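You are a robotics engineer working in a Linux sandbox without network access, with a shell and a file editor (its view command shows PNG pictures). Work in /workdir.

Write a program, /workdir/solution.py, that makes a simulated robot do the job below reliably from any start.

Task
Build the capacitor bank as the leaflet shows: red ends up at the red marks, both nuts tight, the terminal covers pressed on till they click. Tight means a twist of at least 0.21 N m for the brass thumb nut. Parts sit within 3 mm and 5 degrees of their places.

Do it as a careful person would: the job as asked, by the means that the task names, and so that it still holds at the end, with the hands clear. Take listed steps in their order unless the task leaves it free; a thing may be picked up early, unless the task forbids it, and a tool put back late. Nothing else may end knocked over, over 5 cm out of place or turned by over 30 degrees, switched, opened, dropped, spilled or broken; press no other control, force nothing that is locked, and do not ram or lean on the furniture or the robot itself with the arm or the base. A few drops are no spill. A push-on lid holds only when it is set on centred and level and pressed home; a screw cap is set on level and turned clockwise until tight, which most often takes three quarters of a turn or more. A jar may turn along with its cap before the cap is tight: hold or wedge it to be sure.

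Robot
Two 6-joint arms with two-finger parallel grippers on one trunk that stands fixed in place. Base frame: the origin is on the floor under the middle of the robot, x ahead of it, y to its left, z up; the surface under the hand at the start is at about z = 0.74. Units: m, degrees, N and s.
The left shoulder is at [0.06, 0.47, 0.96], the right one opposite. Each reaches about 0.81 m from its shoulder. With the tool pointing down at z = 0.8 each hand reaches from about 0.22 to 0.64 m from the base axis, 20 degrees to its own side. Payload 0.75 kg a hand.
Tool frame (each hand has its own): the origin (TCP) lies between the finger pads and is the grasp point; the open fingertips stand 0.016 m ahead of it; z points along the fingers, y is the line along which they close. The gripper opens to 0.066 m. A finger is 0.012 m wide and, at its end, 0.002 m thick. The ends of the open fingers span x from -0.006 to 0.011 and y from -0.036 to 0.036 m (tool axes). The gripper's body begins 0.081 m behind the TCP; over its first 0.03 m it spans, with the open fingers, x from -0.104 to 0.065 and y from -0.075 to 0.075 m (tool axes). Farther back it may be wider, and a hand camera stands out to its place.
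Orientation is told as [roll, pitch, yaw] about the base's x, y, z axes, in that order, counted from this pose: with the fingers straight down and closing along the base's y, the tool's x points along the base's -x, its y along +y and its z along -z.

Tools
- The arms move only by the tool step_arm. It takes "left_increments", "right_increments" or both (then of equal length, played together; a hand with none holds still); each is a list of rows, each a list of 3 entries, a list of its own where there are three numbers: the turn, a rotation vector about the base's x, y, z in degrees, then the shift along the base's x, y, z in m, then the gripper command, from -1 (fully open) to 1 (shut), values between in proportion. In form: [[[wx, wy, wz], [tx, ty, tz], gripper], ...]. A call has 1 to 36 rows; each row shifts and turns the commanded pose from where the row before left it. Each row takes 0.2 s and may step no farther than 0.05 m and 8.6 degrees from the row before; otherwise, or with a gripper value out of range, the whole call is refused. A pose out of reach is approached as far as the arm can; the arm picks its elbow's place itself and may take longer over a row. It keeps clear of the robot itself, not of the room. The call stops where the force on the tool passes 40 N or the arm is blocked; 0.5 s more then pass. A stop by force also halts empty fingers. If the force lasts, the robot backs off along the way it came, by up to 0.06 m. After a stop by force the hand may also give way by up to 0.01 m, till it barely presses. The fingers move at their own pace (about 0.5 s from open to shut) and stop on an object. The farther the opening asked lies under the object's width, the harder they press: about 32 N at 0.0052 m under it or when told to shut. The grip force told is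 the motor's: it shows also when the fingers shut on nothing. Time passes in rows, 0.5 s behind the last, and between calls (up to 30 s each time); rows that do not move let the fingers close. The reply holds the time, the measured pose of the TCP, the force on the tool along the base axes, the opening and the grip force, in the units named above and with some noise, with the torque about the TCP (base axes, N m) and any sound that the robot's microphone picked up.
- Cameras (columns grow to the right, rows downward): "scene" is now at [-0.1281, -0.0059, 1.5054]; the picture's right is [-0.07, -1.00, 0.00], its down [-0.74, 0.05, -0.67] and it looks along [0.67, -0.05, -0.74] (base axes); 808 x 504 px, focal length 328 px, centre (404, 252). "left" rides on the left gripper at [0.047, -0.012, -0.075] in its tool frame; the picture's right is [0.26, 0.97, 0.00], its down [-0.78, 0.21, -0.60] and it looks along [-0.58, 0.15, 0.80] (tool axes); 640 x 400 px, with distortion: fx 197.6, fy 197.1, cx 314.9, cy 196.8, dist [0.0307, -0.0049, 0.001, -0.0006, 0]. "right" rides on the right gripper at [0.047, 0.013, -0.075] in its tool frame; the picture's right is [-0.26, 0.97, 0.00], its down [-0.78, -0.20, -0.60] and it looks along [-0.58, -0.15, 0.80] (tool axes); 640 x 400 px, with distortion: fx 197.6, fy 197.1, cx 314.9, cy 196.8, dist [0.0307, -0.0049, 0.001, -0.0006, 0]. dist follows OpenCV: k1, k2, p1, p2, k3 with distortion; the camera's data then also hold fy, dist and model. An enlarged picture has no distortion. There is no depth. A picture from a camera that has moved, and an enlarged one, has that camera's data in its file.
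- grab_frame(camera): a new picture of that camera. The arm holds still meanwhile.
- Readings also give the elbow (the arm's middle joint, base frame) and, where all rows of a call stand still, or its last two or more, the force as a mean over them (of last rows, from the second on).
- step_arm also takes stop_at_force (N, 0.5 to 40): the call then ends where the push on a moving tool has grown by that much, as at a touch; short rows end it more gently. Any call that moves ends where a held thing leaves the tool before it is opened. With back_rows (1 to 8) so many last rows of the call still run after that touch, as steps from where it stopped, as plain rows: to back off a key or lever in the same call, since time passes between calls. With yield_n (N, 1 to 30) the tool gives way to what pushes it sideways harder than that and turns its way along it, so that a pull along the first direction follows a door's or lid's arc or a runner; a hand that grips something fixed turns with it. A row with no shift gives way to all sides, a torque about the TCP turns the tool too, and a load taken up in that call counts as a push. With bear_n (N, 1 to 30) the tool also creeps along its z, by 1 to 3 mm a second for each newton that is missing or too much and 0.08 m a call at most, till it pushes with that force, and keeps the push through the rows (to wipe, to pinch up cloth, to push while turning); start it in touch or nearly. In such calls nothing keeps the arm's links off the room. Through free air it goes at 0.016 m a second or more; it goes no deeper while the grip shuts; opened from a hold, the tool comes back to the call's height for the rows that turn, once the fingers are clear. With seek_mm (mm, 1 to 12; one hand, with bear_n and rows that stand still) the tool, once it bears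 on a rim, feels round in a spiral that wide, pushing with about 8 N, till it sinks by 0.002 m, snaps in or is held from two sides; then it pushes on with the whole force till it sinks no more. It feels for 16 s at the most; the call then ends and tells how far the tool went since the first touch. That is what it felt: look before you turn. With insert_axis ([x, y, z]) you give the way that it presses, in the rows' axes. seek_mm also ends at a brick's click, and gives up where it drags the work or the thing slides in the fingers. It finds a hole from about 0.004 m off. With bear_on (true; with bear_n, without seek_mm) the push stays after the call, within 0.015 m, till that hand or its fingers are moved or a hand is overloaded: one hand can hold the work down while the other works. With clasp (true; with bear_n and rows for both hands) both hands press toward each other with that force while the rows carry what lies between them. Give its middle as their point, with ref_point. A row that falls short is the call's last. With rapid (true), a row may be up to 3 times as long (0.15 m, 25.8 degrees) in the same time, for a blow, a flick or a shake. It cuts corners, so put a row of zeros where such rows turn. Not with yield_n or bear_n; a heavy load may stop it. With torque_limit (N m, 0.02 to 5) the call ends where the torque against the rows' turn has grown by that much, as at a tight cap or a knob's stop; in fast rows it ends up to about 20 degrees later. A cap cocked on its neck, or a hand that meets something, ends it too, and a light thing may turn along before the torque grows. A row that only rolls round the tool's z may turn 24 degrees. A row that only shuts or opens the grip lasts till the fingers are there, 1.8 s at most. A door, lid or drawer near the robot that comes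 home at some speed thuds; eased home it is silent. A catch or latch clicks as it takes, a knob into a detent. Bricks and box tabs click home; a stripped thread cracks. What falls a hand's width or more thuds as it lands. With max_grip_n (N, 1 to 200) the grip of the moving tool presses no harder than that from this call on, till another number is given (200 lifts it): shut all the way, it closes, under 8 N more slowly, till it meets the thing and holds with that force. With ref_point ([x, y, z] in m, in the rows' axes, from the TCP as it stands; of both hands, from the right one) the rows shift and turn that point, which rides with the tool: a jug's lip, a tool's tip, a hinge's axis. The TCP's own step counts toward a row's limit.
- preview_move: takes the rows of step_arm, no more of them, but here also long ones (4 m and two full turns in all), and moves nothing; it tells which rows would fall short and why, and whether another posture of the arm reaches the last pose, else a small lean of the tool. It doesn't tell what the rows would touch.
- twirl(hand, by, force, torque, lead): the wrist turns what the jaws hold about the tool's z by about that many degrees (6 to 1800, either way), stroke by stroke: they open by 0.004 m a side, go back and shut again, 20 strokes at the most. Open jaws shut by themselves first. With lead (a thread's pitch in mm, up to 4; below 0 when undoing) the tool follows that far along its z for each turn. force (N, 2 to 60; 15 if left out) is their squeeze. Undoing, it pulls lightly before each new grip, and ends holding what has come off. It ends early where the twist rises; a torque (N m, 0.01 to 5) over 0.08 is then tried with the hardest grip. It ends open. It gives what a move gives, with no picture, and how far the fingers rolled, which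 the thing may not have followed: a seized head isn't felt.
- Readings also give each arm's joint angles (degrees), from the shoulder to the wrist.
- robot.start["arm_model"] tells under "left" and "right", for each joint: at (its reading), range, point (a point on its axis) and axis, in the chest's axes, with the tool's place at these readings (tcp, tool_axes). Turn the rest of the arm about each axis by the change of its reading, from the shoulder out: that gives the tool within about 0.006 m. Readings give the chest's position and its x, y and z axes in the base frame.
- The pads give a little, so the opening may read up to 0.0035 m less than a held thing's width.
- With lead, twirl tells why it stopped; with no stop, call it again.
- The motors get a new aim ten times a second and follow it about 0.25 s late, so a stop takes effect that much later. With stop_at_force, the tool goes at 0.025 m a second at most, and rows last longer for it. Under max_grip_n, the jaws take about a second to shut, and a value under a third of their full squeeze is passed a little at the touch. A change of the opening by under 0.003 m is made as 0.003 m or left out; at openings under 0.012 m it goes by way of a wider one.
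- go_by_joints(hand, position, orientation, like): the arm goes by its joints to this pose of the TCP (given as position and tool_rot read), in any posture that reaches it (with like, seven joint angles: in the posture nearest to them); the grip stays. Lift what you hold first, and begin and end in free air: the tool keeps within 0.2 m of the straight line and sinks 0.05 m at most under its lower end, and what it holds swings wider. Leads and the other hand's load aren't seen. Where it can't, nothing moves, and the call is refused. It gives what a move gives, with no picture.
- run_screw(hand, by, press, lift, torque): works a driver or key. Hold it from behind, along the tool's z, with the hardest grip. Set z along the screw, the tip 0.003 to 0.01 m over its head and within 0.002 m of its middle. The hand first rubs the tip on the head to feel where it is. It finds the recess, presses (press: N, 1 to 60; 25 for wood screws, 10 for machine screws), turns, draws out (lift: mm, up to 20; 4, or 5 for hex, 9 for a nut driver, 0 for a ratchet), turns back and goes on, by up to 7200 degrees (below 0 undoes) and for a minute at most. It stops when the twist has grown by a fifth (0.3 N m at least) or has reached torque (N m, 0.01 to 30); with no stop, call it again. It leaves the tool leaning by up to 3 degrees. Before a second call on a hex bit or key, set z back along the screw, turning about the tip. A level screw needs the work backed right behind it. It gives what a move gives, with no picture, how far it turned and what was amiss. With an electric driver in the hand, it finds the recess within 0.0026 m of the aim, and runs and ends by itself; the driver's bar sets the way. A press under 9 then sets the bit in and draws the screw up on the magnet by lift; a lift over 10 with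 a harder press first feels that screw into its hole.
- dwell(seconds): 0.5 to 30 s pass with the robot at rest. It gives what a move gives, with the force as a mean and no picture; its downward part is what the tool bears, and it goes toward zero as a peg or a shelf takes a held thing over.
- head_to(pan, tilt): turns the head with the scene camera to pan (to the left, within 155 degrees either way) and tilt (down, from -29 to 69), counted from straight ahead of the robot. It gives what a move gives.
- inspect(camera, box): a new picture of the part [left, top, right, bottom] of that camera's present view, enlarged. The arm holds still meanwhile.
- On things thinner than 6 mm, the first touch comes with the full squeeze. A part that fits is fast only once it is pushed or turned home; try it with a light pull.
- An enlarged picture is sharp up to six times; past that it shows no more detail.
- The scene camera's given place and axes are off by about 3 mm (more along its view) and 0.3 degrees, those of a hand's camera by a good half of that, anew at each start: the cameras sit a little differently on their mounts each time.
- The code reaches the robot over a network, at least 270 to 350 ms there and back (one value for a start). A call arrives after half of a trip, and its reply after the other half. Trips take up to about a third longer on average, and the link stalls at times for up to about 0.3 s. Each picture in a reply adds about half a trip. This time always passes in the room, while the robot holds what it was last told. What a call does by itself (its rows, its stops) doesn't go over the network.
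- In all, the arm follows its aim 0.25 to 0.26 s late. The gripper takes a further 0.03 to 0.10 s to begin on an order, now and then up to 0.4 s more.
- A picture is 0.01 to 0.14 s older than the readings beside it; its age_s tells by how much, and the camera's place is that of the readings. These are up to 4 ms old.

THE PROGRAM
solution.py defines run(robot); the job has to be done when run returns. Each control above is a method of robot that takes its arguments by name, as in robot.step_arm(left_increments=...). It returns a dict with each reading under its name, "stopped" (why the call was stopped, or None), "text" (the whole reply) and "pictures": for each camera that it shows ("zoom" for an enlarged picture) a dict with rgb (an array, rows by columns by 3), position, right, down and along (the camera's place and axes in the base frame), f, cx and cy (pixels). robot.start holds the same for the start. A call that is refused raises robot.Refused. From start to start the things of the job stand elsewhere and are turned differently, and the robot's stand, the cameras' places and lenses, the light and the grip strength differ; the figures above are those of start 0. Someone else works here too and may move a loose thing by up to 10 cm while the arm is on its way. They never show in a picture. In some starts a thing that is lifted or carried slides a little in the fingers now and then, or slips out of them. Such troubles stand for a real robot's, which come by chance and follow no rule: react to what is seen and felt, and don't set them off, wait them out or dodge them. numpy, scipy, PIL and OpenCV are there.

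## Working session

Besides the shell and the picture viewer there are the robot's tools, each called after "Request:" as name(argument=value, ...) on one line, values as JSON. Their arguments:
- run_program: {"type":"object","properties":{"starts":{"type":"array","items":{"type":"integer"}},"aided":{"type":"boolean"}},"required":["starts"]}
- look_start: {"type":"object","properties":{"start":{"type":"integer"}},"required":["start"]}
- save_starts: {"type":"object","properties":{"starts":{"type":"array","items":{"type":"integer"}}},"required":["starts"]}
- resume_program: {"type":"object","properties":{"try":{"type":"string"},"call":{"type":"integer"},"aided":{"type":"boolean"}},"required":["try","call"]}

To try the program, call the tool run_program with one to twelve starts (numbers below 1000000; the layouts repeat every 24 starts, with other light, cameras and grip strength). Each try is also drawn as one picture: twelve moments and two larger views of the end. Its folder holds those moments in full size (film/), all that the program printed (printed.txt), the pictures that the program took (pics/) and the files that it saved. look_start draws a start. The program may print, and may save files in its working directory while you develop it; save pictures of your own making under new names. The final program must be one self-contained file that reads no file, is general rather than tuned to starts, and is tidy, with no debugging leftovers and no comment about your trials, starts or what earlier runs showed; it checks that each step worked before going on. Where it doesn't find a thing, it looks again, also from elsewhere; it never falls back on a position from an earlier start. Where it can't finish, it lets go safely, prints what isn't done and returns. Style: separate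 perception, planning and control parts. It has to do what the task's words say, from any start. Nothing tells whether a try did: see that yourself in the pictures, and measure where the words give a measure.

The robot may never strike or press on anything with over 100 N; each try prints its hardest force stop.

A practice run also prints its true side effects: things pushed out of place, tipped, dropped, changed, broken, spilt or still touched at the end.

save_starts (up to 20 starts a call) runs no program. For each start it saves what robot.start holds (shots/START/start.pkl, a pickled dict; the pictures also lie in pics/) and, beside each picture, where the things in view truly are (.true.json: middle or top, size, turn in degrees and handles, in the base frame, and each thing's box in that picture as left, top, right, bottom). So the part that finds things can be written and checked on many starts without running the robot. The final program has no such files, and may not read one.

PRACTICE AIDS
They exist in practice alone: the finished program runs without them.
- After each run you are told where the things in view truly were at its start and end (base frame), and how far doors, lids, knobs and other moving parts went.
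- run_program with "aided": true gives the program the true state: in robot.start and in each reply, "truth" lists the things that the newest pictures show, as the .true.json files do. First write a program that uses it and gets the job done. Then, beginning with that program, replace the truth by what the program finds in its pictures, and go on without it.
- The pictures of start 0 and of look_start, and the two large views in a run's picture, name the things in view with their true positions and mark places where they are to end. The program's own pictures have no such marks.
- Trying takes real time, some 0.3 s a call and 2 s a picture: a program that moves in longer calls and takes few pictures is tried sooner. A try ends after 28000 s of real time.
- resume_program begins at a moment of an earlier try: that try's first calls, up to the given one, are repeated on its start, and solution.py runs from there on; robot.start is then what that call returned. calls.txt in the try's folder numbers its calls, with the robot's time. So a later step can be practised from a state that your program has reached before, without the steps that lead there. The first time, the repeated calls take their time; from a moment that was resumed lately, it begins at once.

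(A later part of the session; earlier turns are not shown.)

```bash
cd /workdir/dev; cat src/70_job*; cat src/75_work*
```

```text
# ======================================================================================
# Control: the bench as the robot knows it
# ======================================================================================

def seat_slack(part):
    """The play of a part in its seat."""
    return lying_slack(part, 0.7, {"link": 1.0, "spacer": 0.2, "bar": 0.2}.get(part.kind, 0), 0.25,
                       {"spacer": 0.1, "bar": 0.1}.get(part.kind, 0.5))


class Bench:
    """The robot and what it has seen of the table."""

    def __init__(self, robot):
        self.rig = Rig(robot)
        self.holder, self.loose, self.seated = None, [], []
        self.vacated = []   # parts as they lay before they were picked up
        self.walls = [Body(DECK, np.eye(4))]
        self.play = 0.0   # by how many millimetres the holder may have slid since it was last seen

    @property
    def bodies(self):
        return [self.holder] + self.seated + self.loose if self.holder else []

    def room(self, arm=None, without=None):
        """What stands in an arm's way; with no arm named, what will once the other one is parked."""
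        return Room([b for b in self.bodies if b is not without] + (self.rig.partner(arm).bodies() if arm else []), self.walls)

    def travel(self, arm, goal, opening=None):
        """Takes an arm to a pose through free air. A stretched arm's friction can stop it; then it sets out again."""
        widest = max(arm.opening, opening or 0)
        for pace in (0.03 if arm.load else 0.04, 0.012, 0.012, 0.012):
            route = plan_route(arm.calibration, self.room(arm), lambda q: arm.bodies(q, widest)[:-1], arm.q,
                               arm.calibration.joints(goal))
            if route is None:
                raise Trouble(f"there is no free way for the {arm.side} arm")
            if opening is not None:
                arm.grip = grip_command(opening)
            stopped = arm.follow(route, pace)["stopped"]
            note("travel", arm.side, len(route), tw(twist_between(goal, arm.T)), "q", arm.q / DEG)  #DEV
            if not stopped or "force" not in stopped or arm.q[2] > 55 * DEG:
                break
        if stopped:
            raise Trouble(f"the {arm.side} arm was stopped on its way")
        if arm.adrift:
            arm.anchor()

    def park(self, arm):
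        goal = tool_pose((0.24, 0.55 * np.sign(arm.chain.shoulder[1]) - 0.05, 1.08), -Z, Y)
        if size(twist_between(goal, arm.T)[:3]) > 0.03:
            self.travel(arm, goal)

    def survey(self):
        """Finds all the parts, and with them the scene camera's true pose."""
        self.rig.scene_error = np.eye(4)
        for pan, tilt in ((0, 52), (-6, 48), (6, 56)):
            self.rig.call("head_to", pan=pan, tilt=tilt)
            view = self.rig.panorama(BENCH)
            given, finder = view.T, Finder(view)
            self.holder = next(iter(finder.find("holder", 1, [])), None)
            if self.holder:
                break
        else:
            raise Trouble("the holder isn't in sight")
        self.loose = []
        self.holder.T[2, 3] = rest_poses("holder")[0][2, 3]
        level = lying_slack(self.holder, 8, 2, 0.05, 0.01)
        self.holder.T = turned(self.holder.T, swing(self.holder.axis, Z), self.holder.p)
        refine([view], [self.holder], {view: slack(4, 0.35), self.holder: level})
        self.walls[1:] = [Body(LEAFLET, pose(self.holder.p))]
        for kind in list(COUNTS)[1:]:
            self.loose += finder.find(kind, COUNTS[kind], self.bodies + self.walls)
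        free = {body: lying_slack(body, 5, 3, 0.4, 0.2) for body in self.loose}
        heights = {body: min((T[2, 3] - body.p[2] for T in rest_poses(body.kind)), key=abs) for body in self.loose}
        priors = {body: shifted(body.T, Z * height) for body, height in heights.items()}
        (trace,), _ = refine([view], self.bodies, {view: slack(4, 0.35), self.holder: level, **free}, self.walls,
                             priors={view: given, **priors})
        self.rig.scene_error = view.T @ inverse(given)
        overlay(trace, "survey")  #DEV

    def others(self, *but):
        return [b for b in self.bodies + [a.load for a in self.rig.arms.values() if a.load] if b not in but]

    def track_holder(self, view, reaches):
        """Finds the holder anew in a view of the scene camera, within so many millimetres. Tells whether that worked."""
        for reach in reaches:
            probe = Body(self.holder.shape, self.holder.T)
            trace, _ = locate(view, [probe], probe, lying_slack(probe, reach, reach / 4, 0, 0), self.others(self.holder))
            note("  tracked", reach, np.round(trace.support(), 2), tw(twist_between(self.holder.T, probe.T)), probe.p * 1e3)  #DEV
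            overlay(trace, "track")  #DEV
            if trace.support()[0] > 0.6:
                self.move_holder(probe.T)
                self.play = 0.25
                return True
        return False

    def watch_holder(self):
        """Looks where the holder is, if a touch may have shifted it."""
        if self.play > 0.5:
            self.track_holder(self.rig.close_up("scene", self.holder), (self.play + 1, 12))

    def survey_again(self):
        """Finds the holder anew, and all loose parts that have been moved or lost."""
        view = self.rig.panorama(BENCH)
        finder = Finder(view)
        if not self.track_holder(view, (4, 15)):
            for holder in finder.find("holder", 1, []):
                self.move_holder(shifted(holder.T, Z * (self.holder.p[2] - holder.p[2])))
            self.unsettle(4)
        for part in list(self.loose):
            locate(view, [part], part, lying_slack(part, 2, 2, 0.2, 0.2), self.bodies)
            note("  still", part.kind, round(finder.mark(part, self.bodies), 2), part.p)  #DEV
            if finder.mark(part, self.bodies) < least_mark(part.kind):
                self.loose.remove(part)
        self.find_missing(view)

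    def look_around(self):
        """Searches from above, with the hands' cameras, for the parts that the scene camera doesn't show."""
        for arm, ys in zip((self.rig.right, self.rig.left), np.split(np.linspace(*BENCH[:, 1], 5)[:-1], 2)):
            if arm.load or not any(map(self.missing, COUNTS)):
                continue
            self.travel(arm, tool_pose((0.44, 0.2 * np.sign(arm.chain.shoulder[1]) - 0.1, 0.98), -Z - 0.2 * X, Y), WIDEST)
            self.take_bearings(arm)
            for corner in itertools.product(np.linspace(*BENCH[:, 0], 3)[:-1], ys):
                area = corner + np.array([(0, 0), np.ptp(BENCH, axis=0) / (2, 4)])
                view = self.rig.zoom(arm.side, [(x, y, z) for x, y in itertools.product(*area.T) for z in (TABLE, TABLE + 0.05)])
                self.find_missing(view, area)
            self.park(arm)

    def find_missing(self, view, area=BENCH):
        view.plain = 0.0
        finder = Finder(view)
        for fallen, kind in itertools.product((False, True), COUNTS):
            if self.missing(kind):
                self.loose += finder.find(kind, self.missing(kind), self.bodies + self.walls, area, fallen)
        overlay(Trace(view, self.bodies), "survey")  #DEV

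    def missing(self, kind):
        held = [arm.load for arm in self.rig.arms.values() if arm.load]
        return COUNTS[kind] - sum(body.kind == kind for body in self.bodies + held)

    def unsettle(self, play=1.5):
        """Notes that a touch may have shifted the holder."""
        self.play = max(self.play, play)

    def move_holder(self, T):
        """Notes a new pose of the holder and so of all that it holds."""
        motion = T @ inverse(self.holder.T)
        self.holder.T = T
        for part in self.seated:
            part.T, part.seat = motion @ part.T, motion @ part.seat
        return motion

    def take_bearings(self, arm):
        """Learns from a look at the holder where the hand and the holder truly are. Tells whether that worked."""
        self.watch_holder()
        view, landmarks = self.rig.view(arm.side), [self.holder] + self.seated
        sliding = lying_slack(self.holder, self.play + 0.05, self.play / 3 + 0.02, 0, 0)
        lever = np.eye(6)
        lever[:3, 3:] = np.cross(np.eye(3), view.T[:3, 3] - self.holder.p).T
        doubt = covariance(arm.calibration.slack(arm.q)) + covariance(lever @ sliding)
        before, basis, poses = view.T, np.linalg.cholesky(doubt), [part.T for part in self.seated]
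        case("bearings", view, landmarks, basis, self.others(*landmarks))  #DEV
        free = {view: 3 * basis, **{part: seat_slack(part) for part in self.seated}}
        trace, spread = locate(view, landmarks, view, basis, self.others(*landmarks), free, {part: part.seat for part in self.seated})
        share, in_sight = trace.support()
        note("bearings", arm.side, f"{share:.2f} {in_sight:.0f}", tw(twist_between(before, view.T)), "sd", tw(np.sqrt(np.diag(spread))))  #DEV
        overlay(trace, "bearings")  #DEV
        if not credible(trace) or in_sight < 25:
            note("  NO BEARINGS")  #DEV
            for part, T in zip(self.seated, poses):
                part.T = T
            if in_sight > 60:
                self.unsettle(4)
                self.watch_holder()
            return False
        noise = 2 * spread + covariance(slack(0.1, 0.03))
        slid = -covariance(sliding) @ lever.T @ np.linalg.solve(doubt + noise, twist_between(before, view.T))
        motion, self.play = self.move_holder(nudged(self.holder.T, slid)), 0.0
        arm.calibration.learn(arm.q, motion @ view.camera, noise)
        arm.stands_at(arm.chain.pose(arm.q))
        return True

    def calibrate(self, arm):
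        """Looks at the holder from several sides, with the hand rolled, to learn the arm's errors."""
        aside = np.sign(arm.chain.shoulder[1])
        for x, y, roll, lean in [(-60, 200, 0, 25), (-20, 190, -80, 20), (-100, 130, 60, 25), (-20, 150, 130, 25),
                                 (-130, 220, -140, 5), (-40, 240, 20, 0)]:
            p = self.holder.p + np.array([x, aside * y - (70 if aside < 0 else -30) * aside, 190]) * MM
            out = unit((p - arm.chain.shoulder) * (1, 1, 0))
            forward = turn(np.cross(out, Z) * lean * DEG) @ -Z
            goal = tool_pose(p, forward, turn(Z * aside * -roll * DEG) @ np.cross(Z, out))
            if arm.chain.ease(arm.calibration.joints(goal)) > 0:
                self.travel(arm, goal)
                self.take_bearings(arm)
        note("errors", arm.calibration.errors / arm.calibration.SPREAD, np.sqrt(np.diag(arm.calibration.doubt)) / arm.calibration.SPREAD)  #DEV
# ======================================================================================
# Control: picking up, passing on and putting in
# ======================================================================================

def misfit(part, seat):
    """How a part lies off a pose: the shift, the slope of its length (of a plate), and its tilt."""
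    tilt = angle(part.axis, seat[:3, 2])
    if part.kind in PLATES:
        return part.p - seat[:3, 3], np.arcsin(min(size(np.cross(part.T[:3, 1], seat[:3, 1])), 1)), min(tilt, np.pi - tilt)
    return part.p - seat[:3, 3], 0, tilt


def is_down(part, seat, height, leeway=0.0):
    """Whether a part has come down to a height over its seat, all along and level."""
    shift, slope, tilt = misfit(part, seat)
    ends = 0.03 * np.sin(slope) if part.kind == "link" else 0
    return shift[2] + ends < height + 2 * MM + leeway and tilt < 4.5 * DEG and slope < (3 if part.kind == "link" else 1.1) * DEG


def is_threaded(part, seat, depth):
    """Whether a nut's bore has come over the tip of its post, so that it slides down when it is let go."""
    shift, _, tilt = misfit(part, seat)
    return part.kind == "nut" and size(shift[:2]) < 2.5 * MM and shift[2] + 4.3 * MM * np.sin(tilt) < depth - 0.8 * MM


class Worker(Bench):
    """The robot's skills with single parts."""

    def sight(self, camera, part, basis):
        """Finds a part near where it is believed to be. Tells whether it is there."""
        view, before = self.rig.close_up(camera, part), part.T
        case(part.kind.replace(" ", "_"), view, part, basis, self.others(part))  #DEV
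        trace, spread = locate(view, [part], part, basis, self.others(part))
        if part.kind == "nut" and camera != "scene":
            trace = fit_teeth(view, part, basis, self.others(part), before)
        note("sight", camera, part.kind, "%.2f %.0f" % trace.support(), tw(twist_between(before, part.T)), "sd", tw(np.sqrt(np.diag(spread))))  #DEV
        overlay(trace, "sight")  #DEV
        if not credible(trace):
            part.T = before
            return False
        return True

    def sight_whole(self, plate):
        """Finds a long plate with the scene camera, which alone sees both its ends."""
        return any(self.sight("scene", plate, scale * slack(np.array([1.2, 3, 1.2]), np.array([0.4, 0.4, 0.3]), plate.T[:3, :3]))
                   for scale in (1, 3))

    def check_hold(self, arm):
        """Measures how the load sits in the fingers."""
        if abs(arm.opening - width_of(arm.load.kind)) > 5 * MM:
            raise Trouble(f"the {arm.load.kind} isn't in the hand")
        hold, swings = arm.hold, () if arm.load.kind in LONG else (20, -20, 40, -40)
        for mm, deg, swung in ((2.5, 3, 0), (5, 9, 0), *((3, 6, swung) for swung in swings)):
            arm.hold = turned(hold, about(1, swung * DEG), Z * 0.012)
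            seen = self.sight(arm.side, arm.load, slack(np.array([mm, 0.6, mm]), np.array([0.6, deg, 0.6]), arm.T[:3, :3]))
            if seen:
                break
        else:
            arm.hold, arm.load.T = hold, arm.T @ hold
        if not (arm.load.kind in LONG and self.sight_whole(arm.load)) and not seen:
            raise Trouble(f"the {arm.load.kind} doesn't show in the hand")
        arm.hold = inverse(arm.T) @ arm.load.T

    def look(self, arm):
        """Measures the load against the holder. A long plate hides the holder from the hand's camera."""
        if arm.load.kind in LONG:
            self.watch_holder()
        else:
            self.take_bearings(arm)
        self.check_hold(arm)

    def feel(self, arm, goal):
        """Lets the fingertips down on a face that they should touch at a pose, to learn how far ahead they truly are."""
        stuck = 0
        for _ in range(12):
            before = arm.T[2, 3]
            arm.steer(shifted(goal, Z * (before - goal[2, 3] - 0.003 - 0.002 * stuck)), free=False)
            stuck = stuck + 1 if before - arm.T[2, 3] < 0.4 * MM else 0
            note("  feel", tw(twist_between(goal, arm.T)))  #DEV
            if stuck >= 2 and before - goal[2, 3] < 0.005:
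                break
        self.unsettle()
        if self.take_bearings(arm) and stuck >= 2:
            note("floor", (goal[2, 3] - arm.T[2, 3]) * 1e3, arm.calibration.errors[6:9] * 1e3)  #DEV
            arm.calibration.learn_height(arm.q, goal[2, 3] - arm.T[2, 3])

    def feel_floor(self, arm):
        """Touches the holder's floor, if the arm reaches it with ease."""
        goal = tool_pose(carry(self.holder.T, (0, 0.104 * np.sign(arm.chain.shoulder[1]), TIP)), -Z, X * np.sign(arm.chain.shoulder[1]))
        if strain(arm, goal) > 4:
            return
        self.travel(arm, shifted(goal, Z * 0.03), 0.012)
        self.take_bearings(arm)
        for gap in (0.012, 0.005):
            arm.steer(shifted(goal, Z * gap))
        self.feel(arm, goal)
        arm.glide(shifted(goal, Z * 0.03), free=False)

    def grasp(self, arm, part, grip, toward, doubt):
        """Closes in on a part from a direction and grips it. doubt(mm) gives the part's slack."""
        for gaps, off in (((0.018,), 4), ((0.007, 0.002, 0), 1.5)):
            if not self.sight(arm.side, part, doubt(off)):
                raise Trouble(f"the {part.kind} isn't where it was")
            for gap in gaps:
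                arm.steer(backed(part.T @ grip, gap, toward))
                note("  down", gap, tw(twist_between(backed(part.T @ grip, gap, toward), arm.T)))  #DEV
        for attempt in range(8):
            miss, leeway = arm.T[:3, 3] - (part.T @ grip)[:3, 3], 1 + 0.35 * max(attempt - 1, 0)
            if size(miss[:2]) < 1.2 * MM * leeway and abs(miss[2]) < (1.5 if part.kind == "cell" else 0.7) * MM * leeway:
                break
            arm.steer(part.T @ grip)
            note("  again", tw(twist_between(part.T @ grip, arm.T)))  #DEV
        else:
            raise Trouble(f"the fingers don't come to the {part.kind}")
        hold = inverse(arm.T) @ part.T
        arm.set_grip(1.0)
        note("grasp", part.kind, arm.opening * 1e3, arm.force, tw(twist_between(part.T @ grip, arm.T)))  #DEV
        if abs(arm.opening - width_of(part.kind)) > 5 * MM:
            raise Trouble(f"the fingers missed the {part.kind}")
        arm.load, arm.hold = part, shifted(hold, -Y * (hold[1, 3] - inverse(grip)[1, 3]))

    def pick(self, arm, part, tool):
        """Comes down on a part, grips it and lifts it."""
        self.park(self.rig.partner(arm))
        self.travel(arm, backed(tool, 0.055 if part.kind == "cell" else 0.045, Z), gape(part.kind))
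        self.take_bearings(arm)
        level = (1.2, 0.6) if part.kind == "cell" else (0.15, 0.2)   # only a cell is big enough to show its own height
        self.grasp(arm, part, inverse(part.T) @ tool, Z, lambda off: lying_slack(part, off, off, *level))
        self.loose.remove(part)
        if part.p[2] < self.holder.p[2] + 0.07:
            self.vacated.append(Body(part.shape, part.T, part.kind))
        arm.glide(shifted(arm.T, Z * 0.035))
        self.check_hold(arm)

    def pass_on(self, giver, placer, goal):
        """Passes a cell to the other hand, on its way to the hand that puts it in at a goal."""
        taker, cell, room = self.rig.partner(giver), giver.load, self.room()
        plans = (plan_handover(giver, taker, room, grip)[1] for grip in passing_grips(taker, placer, room, goal))
        give, take = next(filter(None, plans), (None, None))
        if give is None:
            raise Trouble("no way to pass the cell on")
        grip = inverse(give @ giver.hold) @ take
        self.park(taker)
        self.travel(giver, give)
        self.travel(taker, backed(take, 0.07), WIDEST)
        self.check_hold(giver)
        taker.glide(backed(cell.T @ grip, 0.045))
        giver.load = None
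        try:
            self.grasp(taker, cell, grip, None, lambda off: slack(off, np.array([0.6, 0.6, 0]) * off, cell.T[:3, :3]))
        except Trouble:
            giver.load = cell
            taker.set_grip(-1.0)
            taker.glide(backed(taker.T, 0.06), free=False)
            raise
        giver.set_grip(-1.0)
        note("passed", tw(twist_between(take, taker.T)), tw(twist_between(give, giver.T)), giver.force, taker.force)  #DEV
        giver.glide(backed(giver.T, 0.06))
        self.check_hold(taker)
        return taker

    def take(self, kind, plans):
        """Picks up the handiest loose part of a kind. plans(part) gives the ways to do so: cost, arm and tool pose."""
        options = [(*plan, part) for part in self.loose if part.kind == kind for plan in plans(part)]
        if not options:
            raise Trouble(f"no {kind} is in sight")
        cost, arm, tool, part = min(options, key=lambda option: option[0])
        note("take", cost, arm.side, part.p)  #DEV
        if cost == np.inf:
            raise Trouble(f"no {kind} can be gripped")
        self.pick(arm, part, tool)
        return arm

    def fetch_cell(self, place):
        """Gets a cell into the hand that best reaches its place, gripped at the end that is to be on top. Gives that arm."""
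        goal = self.holder.T @ place.T
        placer, helper = sorted(self.rig.arms.values(),
                                key=lambda arm: placing_grips(arm, self.room(), goal)[0][0] + 2 * (arm is self.rig.left))
        arm = self.rig.laden or self.take("cell", lambda cell: [plan_cell(placer, helper, self.room(without=cell), cell, goal)])
        while arm.hold[2, 2] * goal[2, 2] > -0.7 or (arm is helper and self.stance(arm, place, self.room())[0] > 4):
            arm = self.pass_on(arm, placer, goal)
        return arm

    def carrying(self, arm, part, place):
        """The cost of taking a part to a place with one hand, and the tool's pose to pick it up."""
        return plan_carry(arm, self.room(without=part), part, self.holder.T @ place.T, place.depth + 0.02)

    def fetch(self, place):
        """Gets the part for a place into a hand that reaches it, if need be by way of a shelf. Gives that arm."""
        kind = place.kind
        targets = {arm: [(0, place)] + [(2 + self.carrying(self.rig.partner(arm), Body(SHAPES[kind], self.holder.T @ shelf.T, kind), place)[0], shelf)
                                        for shelf in shelves(kind)] for arm in self.rig.arms.values()}

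        def plans(part):
            for arm in targets:
                cost, target = cheapest(targets[arm], lambda target: self.carrying(arm, part, target)[0])
                yield cost + (arm is self.rig.left), arm, target and self.carrying(arm, part, target)[1]

        arm = self.rig.laden or self.take(kind, plans)
        _, target = cheapest(targets[arm], lambda target: 1.5 * self.stance(arm, target, self.room())[0])
        if target in (place, None):
            return arm
        self.put(arm, target)
        self.seated.remove(target.part)
        self.loose.append(target.part)
        target.part.T = pose((*target.part.p[:2], self.seat_for(target)[2, 3]))
        return self.take(kind, plans)

    def lay_down(self, arm):
        """Lays the load where a part lay before."""
        part, goal = arm.load, plan_laying(arm, self.room(arm), self.vacated)
        if goal is None:
            raise Trouble(f"there is no room to lay down the {part.kind}")
        self.travel(arm, shifted(goal, Z * 0.04))
        self.take_bearings(arm)
        self.line_up(arm, goal @ arm.hold, 0.008)
        self.sink(arm, goal @ arm.hold, -0.002, -0.002)
        self.let_go(arm)
        part.T = settled(part)
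        self.loose.append(part)

    def bring(self, arm, goal, **options):
        """Steers the load to a pose. Tells how far its guides then are from their places, seen from above."""
        arm.steer(goal @ inverse(arm.hold), guides(arm.load), **options)
        return guides(arm.load) - carry(goal @ inverse(arm.load.T), guides(arm.load))

    def line_up(self, arm, seat, gap):
        """Brings the load right over its seat."""
        for _ in range(5):
            miss = self.bring(arm, shifted(seat, Z * gap))
            note("  line", gap, (miss * 1e3).round(1).ravel(), tw(twist_between(seat, arm.load.T))[3:])  #DEV
            if np.abs(miss[:, :2]).max() < 0.7 * MM and miss[:, 2].min() < 1.5 * MM:
                break

    def sink(self, arm, seat, floor, rim=np.inf):
        """Lets the load down to a height over its seat, or till it sinks no more. Below a rim it gives way to its guides.

        Tells how far beside the seat it first met something.
        """
        press, aside, landing = 0.003, np.zeros(3), None
        while press < 0.007:
            height = arm.load.p[2] - seat[2, 3]
            if height < floor:
                break
            miss = self.bring(arm, shifted(seat, aside + Z * max(height - press, -0.003)), free=False).mean(0) * (1, 1, 0)
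            sunk = height - (arm.load.p[2] - seat[2, 3])
            note("  sink", round(press * 1e3, 1), (aside[:2] * 1e3).round(1), tw(twist_between(seat, arm.load.T)))  #DEV
            if landing is None and height - sunk < rim + 3 * MM:
                landing = miss + aside
            if sunk > 0.6 * MM:
                press = 0.003
            elif height - sunk < 1.2 * MM or (height - sunk > rim and press > 0.004):
                break
            else:
                press, aside = press + 0.0012, aside + 0.7 * miss * (height - sunk < rim)
        return np.zeros(3) if landing is None else landing

    def seat_for(self, place):
        """The pose for a place's part, shifted by the play of the parts that it is slipped over."""
        goal = self.holder.T @ place.T
        plays = [carry(under.part.T @ inverse(under.part.seat), goal[:3, 3]) - goal[:3, 3] + under.part.seat[:3, 3]
                 - carry(self.holder.T, under.T[:3, 3]) for under in place.over]
        return shifted(goal, np.mean(plays, 0) * (1, 1, 0)) if plays else goal

    def stance(self, arm, place, room):
        """The cost of putting the load in a place as it is held, and the tool's pose for that."""
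        return best_stance(arm, room, stances(place.kind, self.seat_for(place), inverse(arm.hold)),
                           width_of(place.kind) + 0.006, place.depth + 0.02)

    def hover(self, arm, place):
        """Carries the load to just above its guides. Gives its pose in the seat."""
        self.park(self.rig.partner(arm))
        _, tool = self.stance(arm, place, self.room(arm))
        if tool is None:
            raise Trouble(f"no way to put in the {place.name}")
        seat = tool @ arm.hold
        self.travel(arm, shifted(tool, Z * (place.depth + 0.025)))
        for gap in (0.012, 0.005):
            self.look(arm)
            seat = pose(self.seat_for(place)[:3, 3], seat[:3, :3])
            miss = self.bring(arm, shifted(seat, Z * (place.depth + gap)))
            note("  bring", gap, (miss * 1e3).round(1).ravel())  #DEV
        return seat

    def insert(self, arm, place, seat):
        """Lets the load down to where it comes to rest. Where it catches on a rim, it is lifted and tried a little aside."""
        landings = []
        for attempt in range(10):
            seat, aside = pose(self.seat_for(place)[:3, 3], seat[:3, :3]), next_aim(landings)
            note("aim", aside * 1e3)  #DEV
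            self.line_up(arm, shifted(seat, aside), place.depth + 0.002)
            for floor in ([place.depth - 0.01] if place.depth - place.rest > 0.02 else []) + [place.rest - 0.002]:
                landing = aside + self.sink(arm, shifted(seat, aside), floor, place.depth - 0.002)
                self.unsettle(0.7)
                self.look(arm)
                note("held at", tw(twist_between(seat, arm.load.T)), "landing", landing * 1e3)  #DEV
                if not (is_down(arm.load, seat, max(floor, place.rest), 0.12 * MM * attempt) or is_threaded(arm.load, seat, place.depth)):
                    break
            else:
                return
            landings.append(landing)
            arm.glide(shifted(arm.T, Z * (place.depth + 0.007 + seat[2, 3] - arm.load.p[2])), free=False)
            self.look(arm)
        raise Trouble(f"the {place.name} doesn't go in")

    def let_go(self, arm):
        """Opens the fingers a little and draws them away."""
        part, arm.load = arm.load, None
        arm.relax()
        arm.set_grip(grip_command(width_of(part.kind) + 0.007))
        arm.glide(backed(arm.T, 0.048 if part.kind == "cell" else 0.035, Z))

    def sits(self, arm, place, part, seat, leeway):
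        """Tells whether a part that was let go sits in its place."""
        if not (part.kind in LONG and self.sight_whole(part)) \
                and not any(self.sight(camera, part, slack(1.5, 1.5)) for camera in (arm.side, "scene")):
            raise Trouble(f"the {place.name} doesn't show in its place")
        seat = pose(self.seat_for(place)[:3, 3], seat[:3, :3])
        note("seated at", misfit(part, seat)[0] * 1e3, round(misfit(part, seat)[2] / DEG, 1))  #DEV
        return size(misfit(part, seat)[0][:2]) < 2.6 * MM + leeway and is_down(part, seat, place.rest, 0.5 * MM + leeway)

    def put(self, arm, place, make_fast=None):
        """Puts the load in its place. If it then doesn't sit right, it is taken again."""
        part = arm.load
        for attempt in range(3):
            seat = self.hover(arm, place)
            self.rig.heard = ""
            self.insert(arm, place, seat)
            if make_fast:
                make_fast(arm)
            self.let_go(arm)
            self.unsettle(0.7)
            part.seat = pose(self.seat_for(place)[:3, 3] + Z * place.rest, seat[:3, :3])
            self.seated.append(part)
            try:
                self.take_bearings(arm)
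                if self.sits(arm, place, part, seat, 0.4 * MM * attempt):
                    place.part = part
                    return
            finally:
                if place.part is None:
                    self.seated.remove(part)
            self.grasp(arm, part, inverse(arm.hold), Z, lambda off: slack(off / 2, off / 2))
            arm.glide(shifted(arm.T, Z * (place.depth + 0.01)), free=False)
        raise Trouble(f"the {place.name} doesn't sit right")
```

```bash
cd /workdir/dev; cat src/77_fasten*; cat src/80_main*; cat src/60_control*
```

```text
# ======================================================================================
# Control: screwing down the nuts and pressing on the covers
# ======================================================================================

PITCH = 1.25 * MM
CLEAR = 1.7 * MM          # a nut that is seen this high over the bar surely still runs free
SNUG, TIGHT, FIRM = 0.2, 0.34, 0.42   # N m at the wrist's motor, of which up to 0.1 is the wrist's own friction
ASTRIDE = width_of("nut") + 11 * MM


class Fitter(Worker):
    """The robot's skills with parts that have to be made fast."""

    def nearest(self, part):
        return min(self.rig.arms.values(), key=lambda arm: size(part.p - arm.chain.shoulder))

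    def nut_height(self, arm, place):
        """Measures how far a nut stands above the bar."""
        nut = place.part
        self.take_bearings(arm)
        if not self.sight(arm.side, nut, slack(np.array([0.4, 0.4, 1.5]), np.array([0.4, 0.4, 0]))):
            raise Trouble(f"{place.name} doesn't show on its post")
        seat = self.seat_for(place)
        nut.T = nut.seat = shifted(seat, Z * (nut.p[2] - seat[2, 3]))
        note("HEIGHT", place.name, round((nut.p[2] - seat[2, 3]) * 1e3, 2))  #DEV
        return nut.p[2] - seat[2, 3]

    def astride(self, arm, place):
        """The tool's pose for turning a nut, at the wrist's present roll."""
        stance, _ = turning_stance(arm, self.seat_for(place))
        return stance @ pose(R=about(2, arm.q[5] - arm.calibration.joints(stance)[5]))

    def straddle(self, arm, place):
        """Lowers the open fingers on both sides of a nut, clear of the bar and well down the knurl."""
        spare = 0.5 * max(place.part.p[2] - self.seat_for(place)[2, 3] - MM, 0)
        for attempt in range(7):
            goal, leeway = shifted(self.astride(arm, place), Z * spare), 0.25 * MM * attempt
            miss = twist_between(goal @ pose(Z * TIP), arm.T @ pose(Z * TIP))
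            note("  straddle", tw(miss))  #DEV
            if size(miss[:2]) < 1.8 * MM + leeway and abs(miss[2]) < 1.6 * MM + spare + leeway / 2 and size(miss[3:]) < 3 * DEG:
                return
            if size(miss[:2]) > 6 * MM and miss[2] < 0.012:
                break
            arm.steer(goal)
            arm.relax()
        raise Trouble(f"the fingers don't come to {place.name}")

    def reach_nut(self, arm, place):
        """Brings the open fingers to just above a nut."""
        stance, _ = turning_stance(arm, self.seat_for(place))
        note("reach", arm.side, angle(stance[:3, 2], -Z) / DEG, _ / DEG)  #DEV
        self.travel(arm, backed(stance, 0.04), ASTRIDE)
        for gap in (0.025, 0.012):
            self.nut_height(arm, place)
            arm.glide(backed(self.astride(arm, place), gap))

    def feel_bar(self, arm, place):
        """Touches the bar beside a nut, so as to know how low the fingertips may go."""
        stance = self.astride(arm, place)
        corner = carry(stance, Z * TIP)[2] - 6 * MM * np.sin(angle(stance[:3, 2], -Z))
        self.feel(arm, shifted(stance, Z * (self.seat_for(place)[2, 3] - corner)))
        arm.glide(self.astride(arm, place), free=False)

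    def grip_nut(self, arm, place, roll, grip=1.0):
        """Lifts the open fingers, rolls them to an angle, lowers them and shuts them on a nut."""
        if abs(roll - arm.q[5]) > 70 * DEG:
            arm.glide(backed(self.astride(arm, place), 0.009))
        arm.roll(roll)
        self.straddle(arm, place)
        arm.set_grip(grip)
        self.unsettle()
        if abs(arm.opening - width_of("nut")) > 2 * MM:
            raise Trouble(f"the fingers missed {place.name}")

    def leave_nut(self, arm, place):
        """Opens the fingers and tells how high the nut stands."""
        note("rolled", round(arm.opening * 1e3, 1), tw(twist_between(self.astride(arm, place), arm.T)), arm.force, arm.torque)  #DEV
        arm.set_grip(grip_command(ASTRIDE))
        self.unsettle()
        return self.nut_height(arm, place)

    def run_down(self, arm, place):
        """Spins a nut down till it is just clear of the bar. Its height is both reckoned and seen."""
        nut, height = place.part, self.nut_height(arm, place)
        allowed = 2 * np.pi * (height / PITCH + 3)
        while allowed > 0:
            left = (height - CLEAR) / PITCH * 2 * np.pi
            if left < 90 * DEG:
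                return
            sweep = min(left, 2 * turning_stance(arm, self.seat_for(place))[1])
            self.grip_nut(arm, place, -sweep / 2, grip_command(width_of("nut") - 0.0045))
            arm.roll(sweep / 2)
            height, allowed = height - PITCH * sweep / (2 * np.pi), allowed - sweep
            nut.T = nut.seat = shifted(self.seat_for(place), Z * height)
            height += 0.1 * np.sqrt(sweep) * (self.leave_nut(arm, place) - height)
            note("  filtered", round(height * 1e3, 2))  #DEV
        raise Trouble(f"{place.name} doesn't run down")

    def twist(self, arm, place, wanted, back=0.0):
        """Turns a nut with the hardest grip, a little at a time, till the wrist feels a twist; then back by an angle.

        Where the fingers slip first, they grip anew; after a few such slips a lesser twist will do, if it is tight.
        """
        stance, limit = turning_stance(arm, self.seat_for(place))
        skewed, allowed, peaks = 0.3 * np.sin(angle(stance[:3, 2], -Z)), 1300 * DEG, []
        while allowed > 0:
            roll, felt, peak = -min(limit, 100 * DEG), [0, 0], 0
            self.grip_nut(arm, place, roll)
            start = arm.T[:3, 3]
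            while roll < min(limit, 130 * DEG) and peak < wanted and size(arm.T[:3, 3] - start) < 3.5 * MM:
                step = (16 if max(felt) < 0.15 and len(peaks) + (wanted > SNUG) < 1 else 8) * DEG
                roll, allowed = roll + step, allowed - step
                arm.roll(roll)
                felt = [felt[1], -arm.torque @ arm.T[:3, 2] - skewed]
                peak = max(peak, np.mean(felt))
                note("twist", place.name, round(roll / DEG), round(arm.q[5] / DEG, 1), round(felt[1], 2), (arm.T[:3, 3] - start) * 1e3)  #DEV
            arm.roll(arm.q[5] - (peak >= wanted) * min(back, 2 * limit) - DEG)
            if self.leave_nut(arm, place) < CLEAR + MM and peak >= SNUG:
                peaks.append(peak)
                if peak >= wanted or (len(peaks) >= 3 and max(peaks) >= TIGHT):
                    return
        raise Trouble(f"{place.name} doesn't get tight")

    def fasten(self, first, second):
        """Tightens both nuts evenly, so that the bar stays level. The idle hand holds the holder by the other nut."""
        hands = {place: self.nearest(place.part) for place in (first, second)}
        for place in (first, second):
            self.reach_nut(hands[place], place)
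            self.feel_bar(hands[place], place)
            self.run_down(hands[place], place)
            checkpoint(self, place.name + " down")  #DEV
        for place, other, wanted, back in ((second, first, SNUG, 80 * DEG), (first, second, SNUG, 0),
                                           (second, first, FIRM, 0), (first, second, FIRM, 0)):
            self.grip_nut(hands[other], other, 0)
            self.nut_height(hands[place], place)
            self.twist(hands[place], place, wanted, back)
            self.leave_nut(hands[other], other)
        for arm in hands.values():
            arm.glide(backed(arm.T, 0.04))

    def press_home(self, arm, point, pushes):
        """Pushes down harder and harder till something clicks."""
        for newtons in pushes:
            if "snap" not in self.rig.heard:
                arm.press(point, newtons)
                note("press", newtons, arm.force, arm.T[:3, 3] * 1e3)  #DEV
        self.unsettle()

    def press_held(self, arm):
        self.press_home(arm, arm.load.p, (6, 10, 14, 18))

    def click_on(self, place):
        """Presses a cover that didn't click as it was held, with the shut fingertips on its top."""
        arm = self.nearest(place.part)
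        for _ in range(3):
            if "snap" in self.rig.heard:
                return
            self.park(self.rig.partner(arm))
            top = place.part.seat @ pose(Z * place.part.shape.bounds[1][2])
            grips = [(cost, top @ spin @ pose(R=grip[:3, :3]) @ pose(-Z * TIP))
                     for cost, grip in grips_from_above(place.kind) for spin in spins(place.kind)]
            _, tool = best_stance(arm, self.room(arm, place.part), grips, 0, 0.03)
            if tool is None:
                break
            self.travel(arm, shifted(tool, Z * 0.025), 0)
            self.take_bearings(arm)
            for gap in (0.01, 0.004, 0.002):
                arm.steer(shifted(tool, Z * gap))
            self.press_home(arm, top[:3, 3], (3, 8, 14, 20, 25, 30))
            arm.glide(shifted(tool, Z * 0.03), free=False)
        if "snap" not in self.rig.heard:
            raise Trouble(f"the {place.name} doesn't click")
# ======================================================================================
# Control: the job, step by step
# ======================================================================================

class Builder(Fitter):
    """Works through the leaflet, and picks up the thread again after a trouble."""

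    def __init__(self, robot):
        super().__init__(robot)
        self.places = leaflet()

    def steps(self):
        """The job's steps, each with its name."""
        steps = [("finding the parts", self.prepare)]
        steps += [(place.name, functools.partial(self.fill, place)) for place in self.places]
        nuts = [place for place in self.places if place.kind == "nut"]
        steps.insert(-2, ("tightening the nuts", functools.partial(self.fasten, *nuts)))
        return steps + [("clearing the hands", self.clear_away)]

    def clear_away(self):
        for arm in (self.rig.right, self.rig.left):
            self.park(arm)

    def prepare(self):
        self.clear_away()
        self.survey()
        for arm in (self.rig.left, self.rig.right):
            self.park(self.rig.partner(arm))
            self.calibrate(arm)
            self.feel_floor(arm)

    def fill(self, place):
        if place.part is None:
            arm = self.fetch_cell(place) if place.kind == "cell" else self.fetch(place)
            self.put(arm, place, self.press_held if place.kind.endswith("cover") else None)
        if place.kind.endswith("cover"):
            self.click_on(place)

    def back_off(self, arm):
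        """Lets go of all but its load, and lifts a hand clear of the work."""
        if arm.load and abs(arm.opening - width_of(arm.load.kind)) > 5 * MM:
            arm.load = None
        if not arm.load:
            arm.set_grip(grip_command(arm.opening + 0.008))
        on_guides = arm.load and self.holder.shape.distance(carry(inverse(self.holder.T), arm.load.p) * (1, 1, 0)) < 0.01
        rise = min(self.holder.p[2] + POST_TOP * MM + 0.012 - guides(arm.load)[:, 2].min(), 0.08) if on_guides else 0.03
        goal = shifted(arm.T, Z * rise) if arm.load else backed(arm.T, rise, Z)
        if rise > 0 and Room(self.rig.partner(arm).bodies(), []).clearance(hand_bodies(goal, arm.opening), 0) > 0.01:
            arm.glide(goal, free=False)
        arm.recall_command()

    def recover(self, afresh):
        """Draws both hands back and looks over the table. Afresh, it lays down what it holds and looks from elsewhere too."""
        for arm in self.rig.arms.values():
            self.back_off(arm)
        for arm in self.rig.arms.values():
            if afresh and arm.load and arm.load.kind != "cell":
                self.lay_down(arm)
        self.clear_away()
        if self.holder:
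            self.survey_again()
            if afresh:
                self.look_around()

    def persist(self, step):
        """Does a step, if need be several times."""
        for attempt in range(6):
            try:
                if attempt:
                    self.recover(attempt in (2, 4))
                return step()
            except (Trouble, self.rig.robot.Refused) as trouble:
                note("TROUBLE", trouble)  #DEV
                checkpoint(self, "trouble")  #DEV
                last = trouble
        raise Trouble(str(last))

    def give_up(self):
        """Lays down what the hands hold and takes them away, as far as that can be done."""
        for action, arm in itertools.product((self.back_off, self.lay_down, self.park), self.rig.arms.values()):
            if arm.load or action != self.lay_down:
                try:
                    action(arm)
                except (Trouble, self.rig.robot.Refused) as trouble:
                    print(f"While stopping: {trouble}.")

    def build(self, first=0):
        steps = self.steps()
        for number, (name, step) in enumerate(steps):
            if number < first: continue  #DEV
            self.number = number; checkpoint(self, name)  #DEV
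            try:
                self.persist(step)
            except Trouble as trouble:
                self.give_up()
                print(f"Stopped, as {trouble}. Not done: {', '.join(name for name, _ in steps[number:])}.")
                return
        print("The capacitor bank is built.")


def run(robot):
    Builder(robot).build()
# ======================================================================================
# Control: moving the arms and taking pictures
# ======================================================================================

class Trouble(Exception):
    """A step didn't work out."""


def camera_pose(picture):
    axes = np.array([picture["right"], picture["down"], picture["along"]]).T
    return pose(picture["position"], Rotation.from_matrix(axes).as_matrix())


def read_pose(reply, side):
    tilt = Rotation.from_euler("xyz", reply[side + "_tool_rot"], degrees=True).as_matrix()
    return pose(reply[side + "_position"], tilt @ FINGERS_DOWN)


def grip_command(opening):
    return float(np.clip((0.0325 - opening) / 0.0335, -1, 1))


GIVE = np.array([0.23, 0.33, 0.15, 1.0, 1.0, 0]) * DEG   # how far each joint gives way to 1 N m
JOLT = np.array([0.06, 0.1, 0.12, 0.05, 0.06, 0.1]) * DEG   # by how much each joint misses a small step


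class Arm:
    """One arm. Its soft joints sag and stick, so each command leads its joint by an amount that is learnt on the way."""

    def __init__(self, rig, side):
        start = rig.robot.start
        self.rig, self.side = rig, side
        self.chain = Chain(np.array(start["chest position"]) + (0.06, 0.47 if side == "left" else -0.47, 0))
        self.calibration = Calibration(self.chain, inverse(read_pose(start, side)) @ camera_pose(start["pictures"][side]))
        self.q, self.grip = self.chain.joints(read_pose(start, side)), -1.0
        self.load, self.hold = None, None   # the body in the hand and its pose in the tool's frame
        self.trim = np.zeros((2, 6))        # what the leads lack, going backward and forward
        self.adrift = True                  # whether the command is only reckoned
        self.take(start)
        self.recall_command()

    @property
    def T(self):
        return self.calibration.pose(self.q)

    def take(self, reply):
        self.opening, self.force = reply[self.side + "_grip_width"], np.array(reply[self.side + "_force"])
        self.torque, self.angles = np.array(reply[self.side + "_ft_torque"]), reply[self.side + "_joint angles"]
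        self.stands_at(read_pose(reply, self.side))

    def stands_at(self, read):
        self.calibration.travel(size(twist_between(self.chain.pose(self.q), read) * np.repeat([1, 0.2], 3)))
        self.q = self.chain.joints(read)
        if self.load:
            self.load.T = self.T @ self.hold

    def bodies(self, q=None, opening=None):
        """The arm's own bodies and what it holds, at a posture."""
        q = self.q if q is None else q
        load = [Body(self.load.shape, self.calibration.pose(q) @ self.hold)] if self.load else []
        return load + arm_bodies(self.calibration, q, self.opening if opening is None else opening)

    def lead(self, q, heading):
        """The command less the joint angle, for joints that go forward (1), backward (-1) or rest (0)."""
        _, elbow, wrist, _ = self.chain.unfold(q)
        reach, forearm = (size((wrist - joint)[:2]) for joint in (self.chain.shoulder, elbow))
        sag, play = np.array([[0, -3.1 * reach, -1.5 * forearm, 0, 0, 0], [0.12, 2.3 * reach, 1.4 * forearm, 0.12, 0.2, 0.2]]) * DEG
        return sag + play * heading + self.trim.mean(0) + np.diff(self.trim, axis=0)[0] * heading / 2

    def recall_command(self):
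        """Reckons the present command from the friction that shows in the force reading. For a hand in free air."""
        _, elbow, wrist, axes = self.chain.unfold(self.q)
        torques = [axis @ np.cross(wrist - joint, self.force) for axis, joint in zip(axes, [self.chain.shoulder] * 2 + [elbow])]
        friction = np.r_[(0, 0.2 * DEG, 0) - GIVE[:3] * torques, 0, 0, 0]
        self.command, self.adrift = self.chain.pose(self.q + self.lead(self.q, 0) + friction), True

    def anchor(self):
        """Makes the reckoned command the true one. For a hand in free air."""
        tilt = Rotation.from_matrix(self.command[:3, :3] @ FINGERS_DOWN).as_euler("xyz", degrees=True)
        try:
            self.rig.call("go_by_joints", hand=self.side, position=self.command[:3, 3].tolist(),
                          orientation=tilt.tolist(), like=list(self.angles))
            self.adrift = False
        except self.rig.robot.Refused:
            note("anchor refused")  #DEV
            self.recall_command()

    def row(self, T):
        """The row that takes the command to a pose, rounded as the robot rounds it."""
        step = twist_between(self.command, T)
        shift, spin = step[:3].round(4), (step[3:] / DEG).round(2)
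        self.command = nudged(self.command, np.r_[shift, spin * DEG])
        return [spin.tolist(), shift.tolist(), self.grip]

    def between(self, start, goal, pace):
        """Joint commands from one to another, at most pace metres apart, and closer where the arm is stretched."""
        shares, loads = np.linspace(0, 1, 13), []
        for q in start + shares[:, None] * (goal - start):
            twist, slow = self.chain.rates(q) @ (goal - start), np.interp(q[2] / DEG, (45, 65), (1, 6))
            loads.append(max(size(twist[:3]) / min(pace, 0.009 * slow), size(twist[3:]) / min(pace * 6, 0.13),
                             np.abs(goal - start).max() / 0.2, abs(goal - start)[2] / (1.5 * DEG * slow), 1e-6))
        spent = np.r_[0, np.cumsum(np.maximum(loads[1:], loads[:-1]))] / 12
        return [start + share * (goal - start)
                for share in np.interp(np.linspace(0, spent[-1], int(spent[-1]) + 2)[1:], spent, shares)]

    def send(self, poses, **options):
        for first in range(0, len(poses), 36):
            reply = self.rig.call("step_arm", **{self.side + "_increments": [self.row(T) for T in poses[first:first + 36]]}, **options)
            if f"{self.side} hand out of reach" in reply["text"]:
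                reply = dict(reply, stopped="out of reach")
            if reply["stopped"]:
                self.command = self.chain.pose(self.q)
                self.adrift = self.rig.partner(self).adrift = True
                break
        return reply

    def follow(self, postures, pace=0.03, free=True, **options):
        """Moves through postures. In free air it learns from how far it falls short."""
        path, last = [self.chain.joints(self.command)], self.q
        for q in postures:
            heading = np.clip((q - last) / (0.06 * DEG), -1, 1)
            taken_up = last + self.lead(last, heading)
            if np.abs(taken_up - path[-1]).max() > 0.6 * DEG and free:
                path += self.between(path[-1], taken_up, 0.04)
            path += self.between(path[-1], q + self.lead(q, heading), pace)
            last = q
        if np.abs(path[-1] - path[-2]).max() > 1.2 * DEG:
            path[-1:] = [path[-2] + share * (path[-1] - path[-2]) for share in (0.55, 0.85, 1, 1)]
        reply = self.send([self.chain.pose(q) for q in path[1:]], **options)
        if free and np.abs(last - self.q).max() > 2.5 * DEG and not reply["stopped"]:
            self.recall_command()
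        elif free and not reply["stopped"]:
            shares = np.clip([-heading, heading], 0, 1)
            shares[:, 3:] = 1
            shares[:, 1:3] *= np.sin(min(last[2] - self.chain.BENT, np.pi / 2))
            self.trim = np.clip(self.trim + 0.4 * shares * np.clip(last - self.q, -0.6 * DEG, 0.6 * DEG), -1.5 * DEG, 1.5 * DEG)
        return reply

    def line(self, goal):
        """Postures along the straight way to a pose."""
        way = twist_between(self.T, goal)
        count = int(max(size(way[:3]) / 0.02, size(way[3:]) / 0.2)) + 1
        return [self.calibration.joints(nudged(self.T, way * k / count)) for k in range(1, count + 1)]

    def glide(self, goal, pace=0.01, **options):
        return self.follow(self.line(goal), pace, **options)

    def steer(self, goal, points=None, **options):
        """A short, exact move that places some points. A joint rests where its jolt would do more harm than good."""
        whole, rates = self.calibration.joints(goal) - self.q, self.chain.rates(self.q)
        ways = (carry(self.T, [Z * TIP]) if points is None else points) - self.T[:3, 3]
        effect = np.vstack([(rates[:3] + np.cross(rates[3:].T, way).T) * [[1], [1], [0.35]] for way in ways] + [rates[3:] * 0.03])
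        harm = (np.linalg.norm(effect, axis=0) * JOLT) ** 2
        steps = [np.linalg.lstsq(effect * moving, effect @ whole, rcond=None)[0] * moving
                 for moving in itertools.product((0, 1), repeat=6)]
        step = min(steps, key=lambda step: size(effect @ (step - whole)) ** 2 + harm @ (step != 0))
        return self.follow([self.q + step], 0.008 if size(goal[:3, 3] - self.T[:3, 3]) > 0.008 else 0.003, **options)

    def press(self, point, newtons):
        """Bears straight down at a point, from where the tool rests."""
        torques = -self.chain.rates(self.q).T @ np.r_[Z, np.cross(point - self.T[:3, 3], Z)] * newtons
        goal = self.q + self.lead(self.q, np.sign(torques)) + GIVE * torques
        path = self.between(self.chain.joints(self.command), goal, 0.002)
        return self.send([self.chain.pose(q) for q in path + [goal]])

    def roll(self, to, pace=22 * DEG):
        """Turns only the last joint, to an angle."""
        sweep = to - self.chain.joints(self.command)[5]
        count = int(abs(sweep) / pace) + 1
        reply = self.send([self.command @ pose(R=about(2, sweep * min(k + 1, count) / count)) for k in range(count + 1)])
        if reply["stopped"]:
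            raise Trouble(f"the {self.side} wrist was stopped: {reply['stopped']}")

    def relax(self):
        """Takes the strain off the joints."""
        self.follow([self.q], free=False)

    def set_grip(self, grip, **options):
        self.grip = grip
        return self.send([self.command] * 3, **options)


class Rig:
    """The robot: its two arms and its cameras."""

    def __init__(self, robot):
        self.robot = robot
        self.arms = {side: Arm(self, side) for side in ("left", "right")}
        self.left, self.right = self.arms.values()
        self.wide = dict(robot.start["pictures"])   # the last whole picture of each camera
        self.white = {}
        self.scene_error = np.eye(4)
        self.heard = ""

    @property
    def laden(self):
        """The arm that holds something, if one does."""
        return next((arm for arm in self.arms.values() if arm.load), None)

    def partner(self, arm):
        return self.left if arm is self.right else self.right

    def call(self, name, **arguments):
        reply = getattr(self.robot, name)(**arguments)
        self.heard += reply.get("heard", "")
        if "left_position" in reply:
            for arm in self.arms.values():
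                arm.take(reply)
        return reply

    def as_view(self, camera, picture):
        arm, white = self.arms.get(camera), self.white.get(camera, (1, 1, 1))
        if arm is None:
            view = View(picture, self.scene_error @ camera_pose(picture), np.eye(4), white)
        else:
            view = View(picture, arm.T, arm.calibration.mount, white)
        for other in self.arms.values():
            own = arm_bodies(other.calibration, other.q, other.opening)
            view.screens += own[1:3] if other is arm else own
        return view

    def picture(self, camera, box=None):
        if box is None:
            picture = self.wide[camera] = self.call("grab_frame", camera=camera)["pictures"][camera]
        else:
            picture = self.call("inspect", camera=camera, box=[int(edge) for edge in box])["pictures"]["zoom"]
        if camera in self.arms:
            self.arms[camera].stands_at(camera_pose(picture) @ inverse(self.arms[camera].calibration.given_mount))
        return picture

    def view(self, camera):
        picture = self.picture(camera)
        if camera not in self.white:
            self.white[camera] = white_of(self.as_view(camera, picture))
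        return self.as_view(camera, picture)

    def extent(self, camera, points):
        """The corners of the box round some points in a camera's picture, and that picture's size."""
        frame = np.array(self.wide[camera]["rgb"].shape[1::-1])
        pixels = self.as_view(camera, self.wide[camera]).project(points)
        pixels = pixels[pixels[:, 0] > -1e4].clip(0, frame)
        return (pixels.min(0), pixels.max(0), frame) if len(pixels) else (0 * frame, frame, frame)

    def zoom(self, camera, points):
        """An enlarged view that holds some points."""
        low, high, frame = self.extent(camera, np.array(points))
        span = (frame * np.clip(((high - low) / frame).max(), 1 / 6, 0.95)).astype(int)
        corner = ((low + high - span) / 2).clip(0, frame - span).astype(int)
        return self.as_view(camera, self.picture(camera, [*corner, *(corner + span)]))

    def close_up(self, camera, body):
        points = carry(body.T, body.shape.probes[::5])
        return self.zoom(camera, np.vstack([points + 0.015 * way for way in (X, -X, Y, -Y)]))

    def panorama(self, area):
        """The scene camera's view of an area of the table, enlarged four times."""
        self.view("scene")
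        corners = [(x, y, z) for x, y in itertools.product(*area.T) for z in (TABLE, TABLE + 0.08)]
        low, high, frame = self.extent("scene", np.array(corners))
        span, tiles = frame // 4, {}
        for corner in itertools.product(*(range(int(a), int(b), c) for a, b, c in zip(low, high, span))):
            corner = np.minimum(corner, frame - span)
            tiles[(*corner, *(corner + span))] = self.picture("scene", [*corner, *(corner + span)])
        view = self.as_view("scene", stitch(self.wide["scene"], tiles))
        view.plain = 0.0
        return view
```

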